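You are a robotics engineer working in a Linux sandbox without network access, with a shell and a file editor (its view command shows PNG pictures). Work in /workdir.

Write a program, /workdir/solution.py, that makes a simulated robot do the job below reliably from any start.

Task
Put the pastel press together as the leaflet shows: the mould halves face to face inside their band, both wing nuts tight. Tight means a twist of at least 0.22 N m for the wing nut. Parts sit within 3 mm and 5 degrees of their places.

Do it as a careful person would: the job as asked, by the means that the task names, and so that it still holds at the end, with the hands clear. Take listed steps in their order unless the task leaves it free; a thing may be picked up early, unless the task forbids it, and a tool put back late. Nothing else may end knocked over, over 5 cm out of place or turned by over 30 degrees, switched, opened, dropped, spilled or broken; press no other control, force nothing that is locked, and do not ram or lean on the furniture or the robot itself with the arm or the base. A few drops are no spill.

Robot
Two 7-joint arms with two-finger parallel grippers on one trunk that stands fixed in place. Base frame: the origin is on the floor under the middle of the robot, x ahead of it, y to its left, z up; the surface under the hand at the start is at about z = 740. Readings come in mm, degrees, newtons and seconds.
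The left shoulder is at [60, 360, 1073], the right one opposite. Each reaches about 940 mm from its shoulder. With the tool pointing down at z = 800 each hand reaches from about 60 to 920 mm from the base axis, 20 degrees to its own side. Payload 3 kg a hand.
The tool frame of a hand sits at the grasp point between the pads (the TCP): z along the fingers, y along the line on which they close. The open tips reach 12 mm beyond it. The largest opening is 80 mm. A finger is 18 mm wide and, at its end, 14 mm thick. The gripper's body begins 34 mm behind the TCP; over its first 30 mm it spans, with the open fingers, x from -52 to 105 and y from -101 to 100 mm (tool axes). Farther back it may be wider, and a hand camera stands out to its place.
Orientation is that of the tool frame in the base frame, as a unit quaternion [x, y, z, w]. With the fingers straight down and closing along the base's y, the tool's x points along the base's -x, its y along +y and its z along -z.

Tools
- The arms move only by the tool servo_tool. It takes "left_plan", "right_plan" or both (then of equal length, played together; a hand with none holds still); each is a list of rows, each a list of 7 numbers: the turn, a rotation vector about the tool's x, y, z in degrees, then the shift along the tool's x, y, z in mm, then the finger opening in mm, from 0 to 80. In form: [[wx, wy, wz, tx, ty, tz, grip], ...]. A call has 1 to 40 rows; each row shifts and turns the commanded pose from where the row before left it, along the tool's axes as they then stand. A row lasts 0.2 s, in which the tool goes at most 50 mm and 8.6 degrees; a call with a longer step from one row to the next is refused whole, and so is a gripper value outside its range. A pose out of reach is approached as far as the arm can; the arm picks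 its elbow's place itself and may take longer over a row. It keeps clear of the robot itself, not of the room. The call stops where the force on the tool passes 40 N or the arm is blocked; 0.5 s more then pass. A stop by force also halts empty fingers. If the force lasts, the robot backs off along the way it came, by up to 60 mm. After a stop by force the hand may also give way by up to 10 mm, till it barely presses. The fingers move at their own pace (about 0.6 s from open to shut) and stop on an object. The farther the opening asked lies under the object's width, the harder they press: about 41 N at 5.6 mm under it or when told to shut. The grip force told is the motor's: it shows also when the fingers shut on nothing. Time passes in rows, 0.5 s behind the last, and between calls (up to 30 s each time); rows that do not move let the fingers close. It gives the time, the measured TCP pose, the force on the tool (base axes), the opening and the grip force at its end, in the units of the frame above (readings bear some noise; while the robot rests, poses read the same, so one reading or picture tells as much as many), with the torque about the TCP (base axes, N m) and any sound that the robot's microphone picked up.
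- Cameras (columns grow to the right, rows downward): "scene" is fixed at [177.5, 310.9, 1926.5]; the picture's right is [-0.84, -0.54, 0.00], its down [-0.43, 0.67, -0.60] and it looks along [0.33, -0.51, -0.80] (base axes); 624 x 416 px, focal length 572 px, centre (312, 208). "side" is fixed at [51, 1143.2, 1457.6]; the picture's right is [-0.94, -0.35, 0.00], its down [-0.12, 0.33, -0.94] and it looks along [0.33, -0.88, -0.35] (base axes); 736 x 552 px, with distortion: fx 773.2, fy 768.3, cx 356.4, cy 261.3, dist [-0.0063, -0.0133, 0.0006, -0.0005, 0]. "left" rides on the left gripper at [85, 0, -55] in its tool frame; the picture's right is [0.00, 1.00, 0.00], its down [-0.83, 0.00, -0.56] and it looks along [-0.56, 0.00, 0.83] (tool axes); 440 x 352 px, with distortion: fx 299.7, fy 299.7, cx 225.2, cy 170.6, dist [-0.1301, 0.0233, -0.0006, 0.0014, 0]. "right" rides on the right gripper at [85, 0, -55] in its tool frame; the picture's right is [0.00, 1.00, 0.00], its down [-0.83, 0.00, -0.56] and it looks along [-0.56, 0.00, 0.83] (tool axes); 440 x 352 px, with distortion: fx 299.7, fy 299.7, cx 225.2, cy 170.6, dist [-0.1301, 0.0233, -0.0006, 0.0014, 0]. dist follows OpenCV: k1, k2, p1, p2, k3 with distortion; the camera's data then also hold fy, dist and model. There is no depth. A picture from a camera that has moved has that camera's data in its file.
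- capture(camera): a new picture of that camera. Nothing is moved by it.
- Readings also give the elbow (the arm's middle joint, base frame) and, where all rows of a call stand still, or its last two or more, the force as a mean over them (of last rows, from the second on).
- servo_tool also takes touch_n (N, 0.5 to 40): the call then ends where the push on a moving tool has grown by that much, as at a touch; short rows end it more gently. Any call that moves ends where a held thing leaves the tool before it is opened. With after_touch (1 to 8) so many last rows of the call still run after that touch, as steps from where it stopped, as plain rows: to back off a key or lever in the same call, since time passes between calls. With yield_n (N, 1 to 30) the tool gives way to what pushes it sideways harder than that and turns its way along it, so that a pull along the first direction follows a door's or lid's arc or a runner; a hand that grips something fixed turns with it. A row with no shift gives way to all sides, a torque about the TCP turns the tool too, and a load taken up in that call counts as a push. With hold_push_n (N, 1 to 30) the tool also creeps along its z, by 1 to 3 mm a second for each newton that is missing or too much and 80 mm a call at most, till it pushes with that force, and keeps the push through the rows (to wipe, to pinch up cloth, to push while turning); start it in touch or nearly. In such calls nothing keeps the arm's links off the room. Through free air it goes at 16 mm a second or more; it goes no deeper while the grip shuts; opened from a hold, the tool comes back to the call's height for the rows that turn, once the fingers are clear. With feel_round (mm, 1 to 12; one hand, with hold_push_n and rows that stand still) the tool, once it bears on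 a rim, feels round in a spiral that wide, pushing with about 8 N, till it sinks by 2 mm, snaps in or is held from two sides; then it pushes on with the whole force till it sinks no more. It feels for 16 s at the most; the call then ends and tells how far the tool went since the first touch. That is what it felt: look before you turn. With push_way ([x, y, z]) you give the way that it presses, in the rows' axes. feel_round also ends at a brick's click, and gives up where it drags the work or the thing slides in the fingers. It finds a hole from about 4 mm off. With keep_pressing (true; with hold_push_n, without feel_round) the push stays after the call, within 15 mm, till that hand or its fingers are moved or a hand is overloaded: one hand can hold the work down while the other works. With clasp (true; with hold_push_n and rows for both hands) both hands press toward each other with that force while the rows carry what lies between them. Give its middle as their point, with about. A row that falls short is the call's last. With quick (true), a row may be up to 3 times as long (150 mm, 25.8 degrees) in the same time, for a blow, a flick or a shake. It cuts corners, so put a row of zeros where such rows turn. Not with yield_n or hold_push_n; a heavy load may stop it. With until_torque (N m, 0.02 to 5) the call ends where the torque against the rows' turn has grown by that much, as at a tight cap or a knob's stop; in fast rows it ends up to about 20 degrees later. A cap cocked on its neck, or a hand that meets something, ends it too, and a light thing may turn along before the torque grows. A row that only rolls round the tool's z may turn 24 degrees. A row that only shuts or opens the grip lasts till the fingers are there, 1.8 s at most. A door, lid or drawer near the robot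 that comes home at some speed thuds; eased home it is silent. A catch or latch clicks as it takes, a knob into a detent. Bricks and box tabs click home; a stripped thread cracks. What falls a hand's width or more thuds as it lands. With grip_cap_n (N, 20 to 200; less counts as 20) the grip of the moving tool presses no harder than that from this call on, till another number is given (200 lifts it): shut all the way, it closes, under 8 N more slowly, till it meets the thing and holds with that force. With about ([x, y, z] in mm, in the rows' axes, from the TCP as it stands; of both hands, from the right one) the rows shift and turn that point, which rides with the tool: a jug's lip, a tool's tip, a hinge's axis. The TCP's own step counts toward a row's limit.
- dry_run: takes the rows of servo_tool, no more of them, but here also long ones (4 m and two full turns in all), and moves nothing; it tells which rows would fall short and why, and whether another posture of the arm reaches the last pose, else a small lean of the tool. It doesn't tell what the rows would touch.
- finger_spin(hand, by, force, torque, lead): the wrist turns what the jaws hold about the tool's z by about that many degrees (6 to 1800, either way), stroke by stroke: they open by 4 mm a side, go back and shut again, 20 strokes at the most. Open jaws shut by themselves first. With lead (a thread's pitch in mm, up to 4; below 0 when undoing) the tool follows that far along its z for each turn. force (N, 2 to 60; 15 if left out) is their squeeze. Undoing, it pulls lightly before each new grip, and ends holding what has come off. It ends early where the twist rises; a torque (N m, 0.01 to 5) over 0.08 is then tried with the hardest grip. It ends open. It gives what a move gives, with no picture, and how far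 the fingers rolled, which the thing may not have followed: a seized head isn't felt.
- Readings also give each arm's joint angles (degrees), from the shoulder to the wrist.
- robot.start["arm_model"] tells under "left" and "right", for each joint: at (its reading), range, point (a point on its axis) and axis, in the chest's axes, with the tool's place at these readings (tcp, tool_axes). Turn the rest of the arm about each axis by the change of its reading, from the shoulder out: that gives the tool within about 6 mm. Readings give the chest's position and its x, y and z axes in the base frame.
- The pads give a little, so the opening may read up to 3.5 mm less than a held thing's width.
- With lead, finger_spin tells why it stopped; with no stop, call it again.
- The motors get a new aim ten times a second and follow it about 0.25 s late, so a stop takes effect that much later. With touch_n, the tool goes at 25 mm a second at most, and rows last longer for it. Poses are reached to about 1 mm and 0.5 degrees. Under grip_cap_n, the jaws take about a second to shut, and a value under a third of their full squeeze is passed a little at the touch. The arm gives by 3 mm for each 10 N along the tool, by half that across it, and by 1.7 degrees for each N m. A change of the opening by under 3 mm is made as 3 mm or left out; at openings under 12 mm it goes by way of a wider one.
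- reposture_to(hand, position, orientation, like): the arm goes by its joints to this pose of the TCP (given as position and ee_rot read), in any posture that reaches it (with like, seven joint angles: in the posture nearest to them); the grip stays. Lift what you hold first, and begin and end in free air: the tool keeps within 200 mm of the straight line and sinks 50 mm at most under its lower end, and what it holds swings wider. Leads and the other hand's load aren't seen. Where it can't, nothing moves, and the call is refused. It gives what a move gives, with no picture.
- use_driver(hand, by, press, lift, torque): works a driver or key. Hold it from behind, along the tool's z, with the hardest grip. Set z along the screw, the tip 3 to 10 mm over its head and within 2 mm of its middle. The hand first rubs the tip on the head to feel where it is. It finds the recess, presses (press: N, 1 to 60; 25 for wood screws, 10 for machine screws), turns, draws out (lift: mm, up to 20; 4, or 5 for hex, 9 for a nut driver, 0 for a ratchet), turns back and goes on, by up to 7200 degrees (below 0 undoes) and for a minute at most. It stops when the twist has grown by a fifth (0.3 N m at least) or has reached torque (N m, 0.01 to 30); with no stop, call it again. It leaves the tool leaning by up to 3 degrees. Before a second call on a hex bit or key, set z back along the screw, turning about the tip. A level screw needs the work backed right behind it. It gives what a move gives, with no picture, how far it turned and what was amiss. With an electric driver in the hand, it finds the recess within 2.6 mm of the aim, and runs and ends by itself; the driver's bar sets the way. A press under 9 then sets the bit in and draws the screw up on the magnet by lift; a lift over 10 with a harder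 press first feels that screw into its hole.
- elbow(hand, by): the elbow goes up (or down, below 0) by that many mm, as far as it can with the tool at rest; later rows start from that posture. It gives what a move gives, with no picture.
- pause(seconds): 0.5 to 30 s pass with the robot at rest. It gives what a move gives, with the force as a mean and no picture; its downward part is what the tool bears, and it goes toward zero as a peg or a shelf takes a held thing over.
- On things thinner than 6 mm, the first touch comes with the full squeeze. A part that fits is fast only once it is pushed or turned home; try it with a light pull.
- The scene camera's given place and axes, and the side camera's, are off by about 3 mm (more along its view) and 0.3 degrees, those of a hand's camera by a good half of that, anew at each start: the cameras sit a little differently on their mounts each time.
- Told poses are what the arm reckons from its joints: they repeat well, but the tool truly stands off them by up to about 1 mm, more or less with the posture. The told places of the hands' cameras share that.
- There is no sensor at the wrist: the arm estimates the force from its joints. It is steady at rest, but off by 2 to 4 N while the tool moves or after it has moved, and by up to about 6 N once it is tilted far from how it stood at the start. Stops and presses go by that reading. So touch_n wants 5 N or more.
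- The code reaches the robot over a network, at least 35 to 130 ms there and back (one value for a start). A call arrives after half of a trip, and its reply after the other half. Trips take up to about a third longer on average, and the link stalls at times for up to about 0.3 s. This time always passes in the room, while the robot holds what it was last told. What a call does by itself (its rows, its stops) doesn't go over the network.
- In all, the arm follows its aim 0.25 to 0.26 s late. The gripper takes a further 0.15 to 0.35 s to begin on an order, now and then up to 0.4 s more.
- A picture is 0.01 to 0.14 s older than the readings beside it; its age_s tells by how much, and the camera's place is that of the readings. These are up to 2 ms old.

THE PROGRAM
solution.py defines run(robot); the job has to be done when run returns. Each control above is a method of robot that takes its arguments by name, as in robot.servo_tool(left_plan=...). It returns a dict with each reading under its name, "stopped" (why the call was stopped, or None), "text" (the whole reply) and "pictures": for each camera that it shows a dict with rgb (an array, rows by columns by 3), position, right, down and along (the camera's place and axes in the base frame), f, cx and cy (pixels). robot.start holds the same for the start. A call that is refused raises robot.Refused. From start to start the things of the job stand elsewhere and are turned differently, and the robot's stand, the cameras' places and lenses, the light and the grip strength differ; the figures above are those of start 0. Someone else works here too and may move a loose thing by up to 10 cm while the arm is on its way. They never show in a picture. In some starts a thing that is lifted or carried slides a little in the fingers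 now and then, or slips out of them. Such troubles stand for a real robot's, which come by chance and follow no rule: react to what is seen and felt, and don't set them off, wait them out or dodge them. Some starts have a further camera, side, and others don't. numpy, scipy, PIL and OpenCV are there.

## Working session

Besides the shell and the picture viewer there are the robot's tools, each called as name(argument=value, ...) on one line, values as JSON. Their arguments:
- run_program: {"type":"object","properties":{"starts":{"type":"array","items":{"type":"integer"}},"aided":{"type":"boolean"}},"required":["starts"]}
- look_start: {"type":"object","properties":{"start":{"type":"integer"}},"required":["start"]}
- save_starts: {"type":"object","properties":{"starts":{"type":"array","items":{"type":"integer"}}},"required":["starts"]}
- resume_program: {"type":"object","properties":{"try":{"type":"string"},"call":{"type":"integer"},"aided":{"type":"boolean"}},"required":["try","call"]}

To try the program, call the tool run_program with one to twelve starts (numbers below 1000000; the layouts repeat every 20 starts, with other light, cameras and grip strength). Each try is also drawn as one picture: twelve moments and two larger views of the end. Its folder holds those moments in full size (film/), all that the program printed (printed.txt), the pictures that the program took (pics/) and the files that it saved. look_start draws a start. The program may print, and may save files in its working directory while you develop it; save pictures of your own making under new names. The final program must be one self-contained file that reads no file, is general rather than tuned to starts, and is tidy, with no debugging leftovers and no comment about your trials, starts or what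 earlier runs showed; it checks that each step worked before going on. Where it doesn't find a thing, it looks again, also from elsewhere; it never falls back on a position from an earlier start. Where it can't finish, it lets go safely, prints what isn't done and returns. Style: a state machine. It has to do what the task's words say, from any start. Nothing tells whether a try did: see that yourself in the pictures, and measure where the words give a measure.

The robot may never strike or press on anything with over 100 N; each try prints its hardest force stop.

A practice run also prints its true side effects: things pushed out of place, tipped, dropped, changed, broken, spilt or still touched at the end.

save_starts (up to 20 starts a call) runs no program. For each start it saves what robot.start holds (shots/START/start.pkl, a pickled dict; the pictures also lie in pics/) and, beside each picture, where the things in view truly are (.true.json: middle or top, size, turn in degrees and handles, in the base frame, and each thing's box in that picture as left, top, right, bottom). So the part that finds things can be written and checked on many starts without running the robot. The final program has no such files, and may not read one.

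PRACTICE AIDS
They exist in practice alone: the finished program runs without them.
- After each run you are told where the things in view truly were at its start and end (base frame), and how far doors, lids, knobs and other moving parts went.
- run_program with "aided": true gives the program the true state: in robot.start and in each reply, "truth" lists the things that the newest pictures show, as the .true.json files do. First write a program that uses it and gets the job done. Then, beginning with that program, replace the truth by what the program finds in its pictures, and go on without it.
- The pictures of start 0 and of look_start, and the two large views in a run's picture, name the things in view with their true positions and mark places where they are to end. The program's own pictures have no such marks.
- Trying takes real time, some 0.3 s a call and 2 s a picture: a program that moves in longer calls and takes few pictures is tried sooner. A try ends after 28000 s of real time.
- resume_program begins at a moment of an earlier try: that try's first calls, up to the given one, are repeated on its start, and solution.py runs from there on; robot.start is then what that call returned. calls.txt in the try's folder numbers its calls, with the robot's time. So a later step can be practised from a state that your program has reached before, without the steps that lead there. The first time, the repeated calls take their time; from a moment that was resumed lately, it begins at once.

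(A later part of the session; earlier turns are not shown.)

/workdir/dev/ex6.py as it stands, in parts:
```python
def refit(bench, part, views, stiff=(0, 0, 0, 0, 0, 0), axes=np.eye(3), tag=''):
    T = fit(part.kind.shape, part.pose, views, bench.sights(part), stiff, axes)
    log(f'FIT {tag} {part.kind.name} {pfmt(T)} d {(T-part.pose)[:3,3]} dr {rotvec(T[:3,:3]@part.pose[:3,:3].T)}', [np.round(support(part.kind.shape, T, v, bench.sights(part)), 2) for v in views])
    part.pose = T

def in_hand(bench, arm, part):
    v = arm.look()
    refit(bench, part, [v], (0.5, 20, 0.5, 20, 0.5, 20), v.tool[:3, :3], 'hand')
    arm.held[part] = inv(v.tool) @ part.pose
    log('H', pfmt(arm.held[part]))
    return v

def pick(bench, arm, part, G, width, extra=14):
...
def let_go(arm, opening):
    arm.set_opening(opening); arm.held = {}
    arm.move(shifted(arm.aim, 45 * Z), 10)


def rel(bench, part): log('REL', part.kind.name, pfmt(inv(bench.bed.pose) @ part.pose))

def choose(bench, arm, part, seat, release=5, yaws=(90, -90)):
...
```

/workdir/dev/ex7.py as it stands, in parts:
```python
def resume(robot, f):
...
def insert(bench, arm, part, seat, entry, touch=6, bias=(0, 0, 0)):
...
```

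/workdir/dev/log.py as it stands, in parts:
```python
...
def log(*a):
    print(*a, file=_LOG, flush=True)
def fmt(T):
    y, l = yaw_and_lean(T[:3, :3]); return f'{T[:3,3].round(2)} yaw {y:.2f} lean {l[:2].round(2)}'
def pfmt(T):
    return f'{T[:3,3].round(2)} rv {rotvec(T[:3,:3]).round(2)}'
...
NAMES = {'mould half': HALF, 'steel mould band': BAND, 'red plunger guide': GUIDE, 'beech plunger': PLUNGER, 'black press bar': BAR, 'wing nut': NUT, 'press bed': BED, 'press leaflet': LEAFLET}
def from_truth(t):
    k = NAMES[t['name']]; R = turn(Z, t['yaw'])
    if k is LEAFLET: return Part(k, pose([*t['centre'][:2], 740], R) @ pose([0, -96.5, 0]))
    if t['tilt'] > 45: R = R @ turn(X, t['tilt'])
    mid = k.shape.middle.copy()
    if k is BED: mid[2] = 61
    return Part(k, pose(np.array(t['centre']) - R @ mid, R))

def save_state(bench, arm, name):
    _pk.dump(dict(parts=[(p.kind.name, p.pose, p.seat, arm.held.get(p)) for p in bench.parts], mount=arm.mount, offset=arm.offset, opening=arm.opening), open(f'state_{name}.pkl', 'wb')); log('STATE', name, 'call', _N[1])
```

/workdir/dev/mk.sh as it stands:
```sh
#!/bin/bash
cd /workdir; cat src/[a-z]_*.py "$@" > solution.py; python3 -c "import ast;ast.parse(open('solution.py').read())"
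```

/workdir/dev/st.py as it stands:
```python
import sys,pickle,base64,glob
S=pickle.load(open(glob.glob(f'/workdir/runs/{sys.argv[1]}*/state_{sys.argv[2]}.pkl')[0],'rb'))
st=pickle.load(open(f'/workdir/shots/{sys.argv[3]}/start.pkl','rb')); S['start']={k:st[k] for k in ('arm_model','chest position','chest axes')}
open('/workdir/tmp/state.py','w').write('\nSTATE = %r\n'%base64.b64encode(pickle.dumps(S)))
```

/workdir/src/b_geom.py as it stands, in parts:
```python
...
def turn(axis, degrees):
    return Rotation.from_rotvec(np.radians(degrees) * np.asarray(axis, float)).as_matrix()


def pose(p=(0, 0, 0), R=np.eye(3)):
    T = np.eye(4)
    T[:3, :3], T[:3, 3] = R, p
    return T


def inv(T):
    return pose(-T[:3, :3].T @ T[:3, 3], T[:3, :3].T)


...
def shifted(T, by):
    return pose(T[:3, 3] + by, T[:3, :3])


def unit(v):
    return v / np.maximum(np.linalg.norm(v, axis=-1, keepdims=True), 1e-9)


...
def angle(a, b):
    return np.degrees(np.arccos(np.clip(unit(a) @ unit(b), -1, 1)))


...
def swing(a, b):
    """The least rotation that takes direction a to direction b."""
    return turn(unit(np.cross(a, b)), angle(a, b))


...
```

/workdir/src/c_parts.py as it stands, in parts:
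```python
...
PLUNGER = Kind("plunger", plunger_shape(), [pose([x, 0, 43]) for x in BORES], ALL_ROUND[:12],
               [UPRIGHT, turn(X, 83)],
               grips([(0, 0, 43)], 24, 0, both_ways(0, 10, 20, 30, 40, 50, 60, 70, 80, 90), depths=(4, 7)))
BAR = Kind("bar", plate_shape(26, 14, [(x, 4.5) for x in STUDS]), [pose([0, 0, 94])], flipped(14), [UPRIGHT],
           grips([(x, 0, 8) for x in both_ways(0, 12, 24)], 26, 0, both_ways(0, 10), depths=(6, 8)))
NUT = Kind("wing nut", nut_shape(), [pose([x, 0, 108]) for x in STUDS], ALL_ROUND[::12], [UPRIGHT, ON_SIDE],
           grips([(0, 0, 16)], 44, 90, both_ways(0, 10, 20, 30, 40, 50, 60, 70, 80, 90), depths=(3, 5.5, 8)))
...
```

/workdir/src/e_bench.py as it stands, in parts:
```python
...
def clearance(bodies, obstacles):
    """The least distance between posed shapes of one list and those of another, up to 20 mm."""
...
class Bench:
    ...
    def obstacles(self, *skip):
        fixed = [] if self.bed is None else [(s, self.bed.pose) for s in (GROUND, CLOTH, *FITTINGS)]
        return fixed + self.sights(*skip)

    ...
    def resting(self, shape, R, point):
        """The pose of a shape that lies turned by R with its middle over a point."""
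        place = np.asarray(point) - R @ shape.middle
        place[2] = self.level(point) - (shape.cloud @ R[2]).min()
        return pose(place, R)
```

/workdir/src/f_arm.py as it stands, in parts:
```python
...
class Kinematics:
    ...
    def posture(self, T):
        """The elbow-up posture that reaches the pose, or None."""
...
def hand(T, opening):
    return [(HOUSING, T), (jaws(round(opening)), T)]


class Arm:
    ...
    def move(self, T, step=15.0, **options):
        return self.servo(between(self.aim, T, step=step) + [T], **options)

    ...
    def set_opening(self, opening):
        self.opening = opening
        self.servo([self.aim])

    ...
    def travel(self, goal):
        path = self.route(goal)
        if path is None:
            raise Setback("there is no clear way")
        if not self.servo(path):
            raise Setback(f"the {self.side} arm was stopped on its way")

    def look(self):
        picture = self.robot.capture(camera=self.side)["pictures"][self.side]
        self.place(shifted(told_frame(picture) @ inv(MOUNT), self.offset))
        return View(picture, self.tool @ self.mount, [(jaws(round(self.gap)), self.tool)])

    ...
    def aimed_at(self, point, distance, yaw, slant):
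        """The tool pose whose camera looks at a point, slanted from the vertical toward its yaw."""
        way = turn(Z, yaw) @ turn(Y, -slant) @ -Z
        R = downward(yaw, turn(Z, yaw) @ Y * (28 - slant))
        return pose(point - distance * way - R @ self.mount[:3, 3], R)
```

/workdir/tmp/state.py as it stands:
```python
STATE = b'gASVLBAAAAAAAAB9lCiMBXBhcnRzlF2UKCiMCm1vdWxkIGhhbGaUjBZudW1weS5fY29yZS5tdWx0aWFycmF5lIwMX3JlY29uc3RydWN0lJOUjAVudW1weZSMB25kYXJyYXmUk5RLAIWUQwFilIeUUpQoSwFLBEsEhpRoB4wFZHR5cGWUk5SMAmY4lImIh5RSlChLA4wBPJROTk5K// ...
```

View /workdir/tmp/m.png

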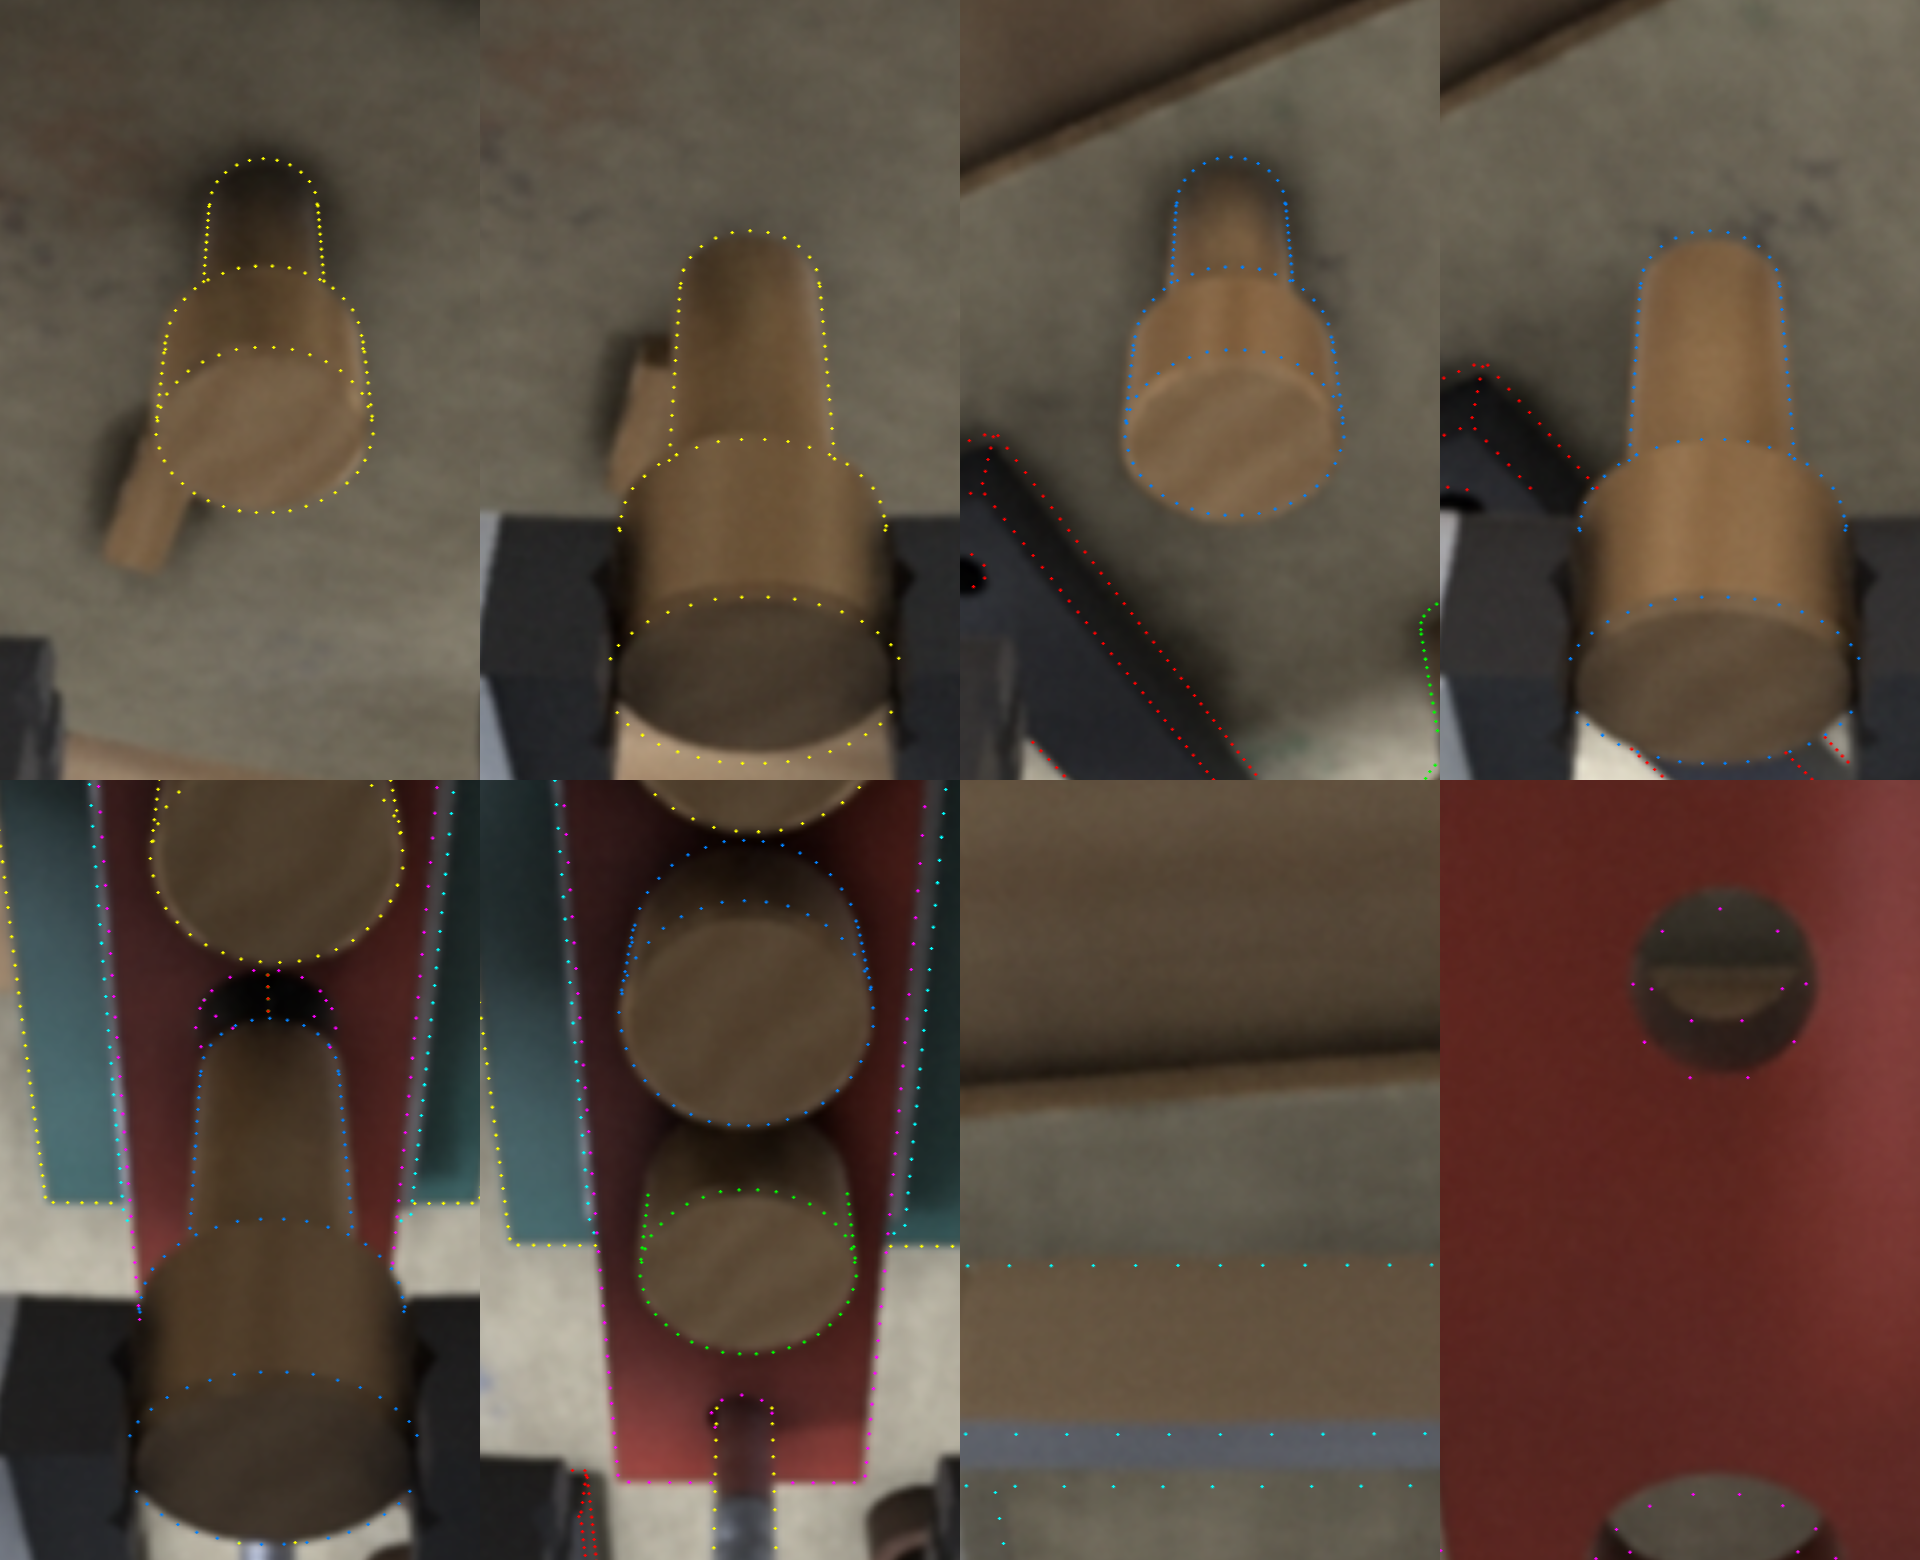

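```bash
cd /workdir && cat dev/dims.py | head -60; cat > dev/ex8.py <<'E'


def retruth(robot, bench, kind):
    for p, t in zip([p for p in bench.parts if p.kind is kind], [t for t in robot.capture(camera='scene')['truth'] if NAMES.get(t['name']) is kind]):
        p.pose = from_truth(t).pose; log('truth', t)

def inspect(bench, arm, part, yaws=(-35, 35)):
    vs = []
    for y in yaws:
        arm.travel(arm.aimed_at(part.middle, 135, y, 28)); vs.append(arm.look())
    refit(bench, part, vs); refit(bench, part, vs)
    return vs

def upright(bench, arm, part):
    best = None
    spot = part.middle
    for tw in part.kind.twins:
        for g in part.kind.grips:
            P = part.pose @ tw @ g.tool
            a = angle(P[:3, 2], -Z); b = angle(g.tool[:3, 2], -Z)
            if a > 45 or b > 65: continue
            cost = g.cost + abs(a - 40)
            if best and cost >= best[0]: continue
            if arm.kin.posture(P) is None or clearance(hand(P, 56), bench.obstacles(part)) < 1: continue
            for rest in (0, 10, 20):
                # turn about the closing axis till the part is within rest of upright
                up = (part.pose @ tw)[:3, 2]
                R = turn(unit(np.cross(up, Z)), angle(up, Z) - rest) @ (part.pose @ tw)[:3, :3]
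                Q = bench.resting(part.kind.shape, R, spot)
                if arm.kin.posture(Q @ g.tool) is not None and clearance(hand(Q @ g.tool, 56), bench.obstacles(part)) > 1:
                    if not best or cost + rest < best[0]: best = cost + rest, g, tw, Q, rest
                    break
    _, g, tw, Q, rest = best
    part.pose = part.pose @ tw
    log('UPRIGHT', fmt(part.pose @ g.tool), '->', fmt(Q @ g.tool), rest, pfmt(g.tool))
    pick(bench, arm, part, g.tool, g.width, 12)
    goal = Q @ inv(arm.held[part])
    arm.travel(shifted(goal, 10 * Z)); in_hand(bench, arm, part)
    arm.move(shifted(goal, -4 * Z), 2, touch_n=5); arm.look()
    arm.set_opening(56); arm.held = {}
    arm.move(arm.aim @ pose([0, 0, -45])); 
    part.pose = bench.resting(part.kind.shape, swing(part.pose[:3, 2], Z) @ part.pose[:3, :3], part.middle)
    v = arm.look(); refit(bench, part, [v], (0, 0, 5, 20, 20, 0))

def run(robot):
    robot, bench, arm = resume(robot, STATE)
    def of(kind): return [p for p in bench.parts if p.kind is kind]
    for p, s in zip(of(PLUNGER), PLUNGER.seats): p.pose = bench.bed.pose @ s
    bar = of(BAR)[0]; bar.pose = pose([633, -485, 751], turn(Z, -90))
    inspect(bench, arm, bar)
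    g, seat = choose(bench, arm, bar, BAR.seats[0], 8)
    pick(bench, arm, bar, g.tool, g.width)
    insert(bench, arm, bar, seat, 28)
    let_go(arm, g.width + 8)
    v = arm.look(); refit(bench, bar, [v]); rel(bench, bar)
    save_state(bench, arm, 'bar')
    retruth(robot, bench, NUT)
    for part in of(NUT):
        inspect(bench, arm, part)
        upright(bench, arm, part)
        inspect(bench, arm, part)
        save_state(bench, arm, 'up')
E
python3 dev/st.py 011 plunger 0; dev/mk.sh dev/log.py dev/ex6.py dev/ex7.py dev/ex8.py tmp/state.py
```

```text
from dbg import *
use('a','b','d','/workdir/dev/models.py')
import inspect
np.set_printoptions(precision=2,suppress=True,linewidth=200)
d='/workdir/runs/004_start0/'
def V(n): return View(load(d+n+'.pkl')[0])
def dims(maker,free,obs,name,iters=6,reach0=(6,6,4,4,3,2,1.5,1,1),fixed={},scale=3,crop=(640,480)):
    par={k:v.default for k,v in inspect.signature(maker).parameters.items()};par.update(fixed)
    views=[V(n) if isinstance(n,str) else n for n,_ in obs];Ts=[T for _,T in obs]
    for it in range(iters):
        sh=maker(**par);Ts=[fit(sh,T,[v],reaches=reach0 if it==0 else (1.5,1,1)) for v,T in zip(views,Ts)]
        n=len(free);H=np.zeros((n+6*len(views),)*2);g=np.zeros(len(H))
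        for i,(v,T) in enumerate(zip(views,Ts)):
            eye=apply(inv(T),v.eye);p,t=v.edges(sh,T);w=apply(T,p);px,nr=v.normals(w,t@T[:3,:3].T);off,wt=match_edges(v,px,nr,2 if it<3 else 1)
            J=np.zeros((len(p),len(H)))
            sl=np.stack([np.sum((v.project(w+.1*a)-px)*nr,1)*10 for a in (X,Y,Z)],1)
            J[:,n+6*i:n+6*i+6]=np.hstack([sl,np.radians(np.cross(w-w.mean(0),sl))])
            for j,k in enumerate(free):
                p2,_=maker(**{**par,k:par[k]+.01}).outline(eye)
                D=np.linalg.norm(p[:,None]-p2[None],axis=2);m=D.argmin(1);dp=(p2[m]-p)*(D.min(1)<.05)[:,None]/.01
                J[:,j]=np.sum(sl*(dp@T[:3,:3].T),1)
            H+=J.T@(J*wt[:,None]);g+=J.T@(wt*off)
        s=np.linalg.solve(H+np.eye(len(H))*.5,g)
        for j,k in enumerate(free):par[k]+=s[j]
    print(name,{k:round(float(par[k]),2) for k in free})
    sh=maker(**par)
    for (n,T0),v,T in zip(obs,views,Ts):print('  ',n if isinstance(n,str) else '',T[:3,3],rotvec(T[:3,:3]@T0[:3,:3].T),'%.2f %d'%support(sh,T,v))
    return [draw(v,[(sh,T)],scale,crop=crop) for v,T in zip(views,Ts)]
if __name__=='__main__':
    A=pose([743,-75,751],turn(Z,90))@pose([0,-11,0]);B=pose([715,11,751],turn(Z,-16))@pose([0,-11,0])
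    ims=[]
    ims+=dims(half_shape,['t','T','ledge','cy','cz','r','pitch','H'],[('half_a',A),('half_c',A),('half_e',A),('half_d',B),('half_f',B),('half_c',B),('half_e',B)],'half')[2:5]
    T=pose([564,-45,751],turn(Z,175));ims+=dims(band_shape,['W','l','w','H'],[('band_a',T),('band_b',T),('band_c',T)],'band')[1:2]
    T=pose([588,-300,759],turn(Z,90));ims+=dims(guide_shape,['W','H','s','rs','p','r'],[('guide_a',T),('guide_b',T),('bed_c',T)],'guide')[1:2]
    T=pose([683,-555,751],turn(Z,90));ims+=dims(bar_shape,['W','H','s','rs'],[('bar_a',T),('plung_a',T)],'bar')[:1]
    ims+=dims(plunger_shape,['R','r','h'],[('plung_a',pose([615,-560,751])),('plung_b',pose([617,-661,751])),('guide_b',pose([643,-353,751]))],'plunger')[:1]
    T=pose([575,-453,760],turn(Z,1)@turn(X,-90))@pose([0,0,-11.5]);ims+=dims(nut_shape,'R r h t z0 x1 z1 x2 z2 z3 x4 z4 x5 z5 x6'.split(),[('nut_a',T),('nut_b',T),('nut_c',T)],'nut',scale=5)[1:2]
    T=pose([733,-300,751],turn(Z,90));ims+=dims(bed_shape,['W','H','l','w','d','s','r','top'],[('bed_a',T),('bed_b',T),('bed_c',T),('stud_a',T),('guide_b',T)],'bed',scale=2)[2:3]
    mont(ims,'/workdir/tmp/m1.png',3)
```

resume_program(try="011_start0", call=179, aided=true)

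```text
start 0: the program crashed; ended at 354 s after 33 calls; force stops 0; side effects: none; picture: runs/012_start0/film.png
truly, at the start (base frame, mm): mould half middle [743.0, -75.0, 781.0], turned 90.0 degrees; mould half middle [715.0, 11.0, 781.0], turned -16.0 degrees; steel mould band middle [564.0, -45.0, 760.0], turned 175.0 degrees; red plunger guide middle [588.0, -300.0, 764.0], turned -90.0 degrees; beech plunger middle [643.0, -353.0, 776.0], turned -161.0 degrees; beech plunger middle [617.0, -661.0, 776.0], turned 65.0 degrees; beech plunger middle [615.0, -560.0, 776.0], turned 37.0 degrees; black press bar middle [683.0, -555.0, 758.0], turned -90.0 degrees; wing nut middle [575.0, -453.0, 760.0], turned -179.0 degrees; wing nut middle [737.0, -664.0, 760.0], turned 19.0 degrees; press board middle [673.0, -300.0, 752.0], turned -90.0 degrees; press bed middle [733.0, -300.0, 812.0], turned -90.0 degrees
truly, at the end (base frame, mm): mould half middle [721.0, -300.0, 789.0], turned 90.0 degrees; mould half middle [744.0, -300.0, 789.0], turned -90.0 degrees; steel mould band middle [733.0, -300.0, 794.0], turned -90.0 degrees; red plunger guide middle [732.0, -299.0, 824.0], turned -90.0 degrees; beech plunger middle [733.0, -268.0, 819.0], turned -85.0 degrees; beech plunger middle [733.0, -299.0, 819.0], turned -85.0 degrees; beech plunger middle [733.0, -330.0, 819.0], turned -89.0 degrees; black press bar middle [733.0, -300.0, 852.0], turned -90.0 degrees; wing nut middle [578.0, -453.0, 760.0], turned -179.0 degrees; press board middle [673.0, -300.0, 752.0], turned -90.0 degrees; press bed middle [732.0, -300.0, 812.0], turned -90.0 degrees; press leaflet middle [941.0, -500.0, 873.0], turned -90.0 degrees; packing board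 middle [653.0, -578.0, 484.0], turned 0.0 degrees; field box cover middle [398.0, -510.0, 502.0], turned 0.0 degrees
Traceback (most recent call last):
  File "solution.py", line 1043, in run
    upright(bench, arm, part)
    ~~~~~~~^^^^^^^^^^^^^^^^^^
  File "solution.py", line 1016, in upright
    _, g, tw, Q, rest = best
    ^^^^^^^^^^^^^^^^^
TypeError: cannot unpack non-iterable NoneType object
```

```bash
cd /workdir; ls; wc -l src/* dev/*; cat src/a_head.py src/b_geom.py
```

```text
dev
pics
runs
shots
solution.py
src
start0
tmp
   15 src/a_head.py
  185 src/b_geom.py
  153 src/c_parts.py
  159 src/d_view.py
   60 src/e_bench.py
  200 src/f_arm.py
   48 dev/arm0.py
   33 dev/chk.py
   22 dev/dbg.py
   39 dev/dims.py
   11 dev/ex1.py
   37 dev/ex2.py
   42 dev/ex3.py
   30 dev/ex4.py
   21 dev/ex5.py
  103 dev/ex6.py
   56 dev/ex7.py
   62 dev/ex8.py
   69 dev/fing.py
   24 dev/geo.py
   45 dev/hull.py
    2 dev/lg.sh
   35 dev/lib0.py
   52 dev/log.py
    2 dev/mk.sh
   24 dev/models.py
   12 dev/mont.py
   13 dev/show.py
    4 dev/st.py
    9 dev/t1.py
 1567 total
"""Assemble the pastel press: mould halves, band, guide, three plungers, bar and two wing nuts.

Parts are found by fitting their edge models to the hand cameras' pictures. Grips and paths are
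checked against arm reach and against everything known on the bench. A state machine takes the
leaflet's steps in order, and looks at the result of each before it goes on.
Lengths are in mm, angles in degrees, forces in newtons.
"""
import itertools
from functools import cache, cached_property
from typing import NamedTuple

import cv2
import numpy as np
from scipy.spatial.transform import Rotation


# ---------------------------------------------------------------------------------- poses

X, Y, Z = np.eye(3)
DOWN = np.diag([-1.0, 1.0, -1.0])


def turn(axis, degrees):
    return Rotation.from_rotvec(np.radians(degrees) * np.asarray(axis, float)).as_matrix()


def pose(p=(0, 0, 0), R=np.eye(3)):
    T = np.eye(4)
    T[:3, :3], T[:3, 3] = R, p
    return T


def inv(T):
    return pose(-T[:3, :3].T @ T[:3, 3], T[:3, :3].T)


def apply(T, points):
    return np.asarray(points, float) @ T[:3, :3].T + T[:3, 3]


def shifted(T, by):
    return pose(T[:3, 3] + by, T[:3, :3])


def unit(v):
    return v / np.maximum(np.linalg.norm(v, axis=-1, keepdims=True), 1e-9)


def rotvec(R):
    return Rotation.from_matrix(R).as_rotvec(degrees=True)


def angle(a, b):
    return np.degrees(np.arccos(np.clip(unit(a) @ unit(b), -1, 1)))


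def heading(v):
    return np.degrees(np.arctan2(v[1], v[0]))


def wrap(degrees, period=360):
    return (degrees + period / 2) % period - period / 2


def swing(a, b):
    """The least rotation that takes direction a to direction b."""
    return turn(unit(np.cross(a, b)), angle(a, b))


def downward(yaw, lean=(0, 0, 0)):
    """Tool axes: fingers down, turned about the vertical, then leaned by a rotation vector."""
    return turn(lean, 1) @ turn(Z, yaw) @ DOWN


def apart(A, B):
    """Distance and angle between two poses."""
    return np.linalg.norm(A[:3, 3] - B[:3, 3]), np.linalg.norm(rotvec(A[:3, :3].T @ B[:3, :3]))


# ---------------------------------------------------------------------------------- shapes

def prism(outline, lo, hi, axis=2):
    """Planes (normal, offset) of a convex outline drawn out along an axis."""
    across = [k for k in range(3) if k != axis]
    outline = np.array(outline, float)
    side = unit(np.roll(outline, -1, 0) - outline)[:, ::-1] * [1, -1]
    side *= np.sign(np.sum(side * (outline - outline.mean(0)), 1))[:, None]
    planes = np.zeros((len(outline) + 2, 4))
    planes[:-2, across], planes[:-2, 3] = side, np.sum(side * outline, 1)
    planes[-2:, axis], planes[-2:, 3] = (-1, 1), (-lo, hi)
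    return planes


def oblong(x0, x1, y0, y1):
    return [(x0, y0), (x1, y0), (x1, y1), (x0, y1)]


def arc(x, y, r, start=0, end=360, pieces=24):
    a = np.radians(np.linspace(start, end, pieces + 1))
    return np.stack([x + r * np.cos(a), y + r * np.sin(a)], 1)


def box(x0, x1, y0, y1, z0, z1):
    return prism(oblong(x0, x1, y0, y1), z0, z1)


def rod(x, y, r, z0, z1):
    return prism(arc(x, y, r, pieces=16)[:-1], z0, z1)


def at(outline, level, axis=2, closed=True):
    """A flat outline as a line in space."""
    line = np.insert(np.array(outline, float), axis, level, axis=1)
    return np.vstack([line, line[:1]]) if closed else line


def cage(outline, lo, hi, axis=2):
    """All edges of a prism."""
    a, b = at(outline, lo, axis), at(outline, hi, axis)
    return [a, b] + [np.array(pair) for pair in zip(a[:-1], b[:-1])]


def rims(x, y, r, *levels):
    return [at(arc(x, y, r), z, closed=False) for z in levels]


def sample(lines, pitch):
    """Evenly spread points on the lines, and the lines' directions there."""
    points, tangents = [np.zeros((0, 3))], [np.zeros((0, 3))]
    for line in lines:
        line = np.array(line, float)
        step = np.diff(line, axis=0)
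        ends = np.concatenate([[0], np.cumsum(np.linalg.norm(step, axis=1))])
        n = max(1, round(ends[-1] / pitch))
        s = (np.arange(n) + 0.5) * ends[-1] / n
        k = np.searchsorted(ends, s) - 1
        points.append(line[k] + unit(step[k]) * (s - ends[k])[:, None])
        tangents.append(unit(step[k]))
    return np.vstack(points), np.vstack(tangents)


def stacked(blocks):
    most = max(len(b) for b in blocks)
    return np.array([np.resize(b, (most, 4)) for b in blocks])


class Shape:
    """Convex solids less convex cuts, with the edges and round sides that a picture shows."""

    def __init__(self, solids, cuts=(), lines=(), rounds=(), pitch=3.0):
        self.solids = stacked(solids)
        self.cuts = stacked(cuts) if len(cuts) else None
        self.points, self.tangents = sample(lines, pitch)
        rings = [(x, y, z, r) for x, y, r, z0, z1 in rounds
                 for z in np.arange(z0 + pitch / 2, z1, pitch)]
        self.rings = np.array(rings, float).reshape(-1, 4)
        walls = [self.rings[:, :3] + self.rings[:, 3:] * v for v in (X, Y, -X, -Y)]
        self.cloud = np.vstack([self.points] + walls)
        self.middle = (self.cloud.min(0) + self.cloud.max(0)) / 2 if len(self.cloud) else np.zeros(3)
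        self.radius = np.linalg.norm(self.cloud - self.middle, axis=1).max(initial=0)

    def distance(self, points):
        """A lower bound of the points' distance from the shape, below zero inside it."""
        def nearest(blocks):
            return (np.tensordot(points, blocks[..., :3], (1, 2)) - blocks[..., 3]).max(2).min(1)
        d = nearest(self.solids)
        return d if self.cuts is None else np.maximum(d, -nearest(self.cuts))

    def hides(self, points, eye):
        """Which of the points the shape hides from the eye."""
        way = eye - points
        length = np.linalg.norm(way, axis=1)
        way = way / length[:, None]

        def span(blocks, grow):
            room = blocks[..., 3] + grow - np.tensordot(points, blocks[..., :3], (1, 2))
            rate = np.tensordot(way, blocks[..., :3], (1, 2))
            t = room / np.where(np.abs(rate) < 1e-9, 1e-9, rate)
            return (np.where(rate <= -1e-9, t, 0).max(2).clip(0),
                    np.where(rate > -1e-9, t, length[:, None, None]).min(2))
        enter, leave = span(self.solids, -0.15)
        hit = leave > enter
        if self.cuts is not None:
            a, b = span(self.cuts, 0.25)
            hit &= ~((a[:, None] <= enter[..., None]) & (b[:, None] >= leave[..., None])).any(2)
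        return hit.any(1)

    def outline(self, eye):
        """The edge points that an eye sees, and the edges' directions, in the shape's own axes."""
        centre, r = self.rings[:, :3], self.rings[:, 3:]
        toward = (eye - centre) * [1, 1, 0]
        cos = r / np.maximum(np.linalg.norm(toward, axis=1, keepdims=True), 1e-6)
        outside = cos[:, 0] < 0.7
        toward, sin = unit(toward), np.sqrt(1 - np.minimum(cos, 1) ** 2)
        sides = [(centre + r * (cos * toward + s * sin * np.cross(Z, toward)))[outside] for s in (1, -1)]
        points = np.vstack([self.points] + sides)
        tangents = np.vstack([self.tangents, np.tile(Z, (2 * outside.sum(), 1))])
        seen = ~self.hides(points, eye)
        return points[seen], tangents[seen]
```

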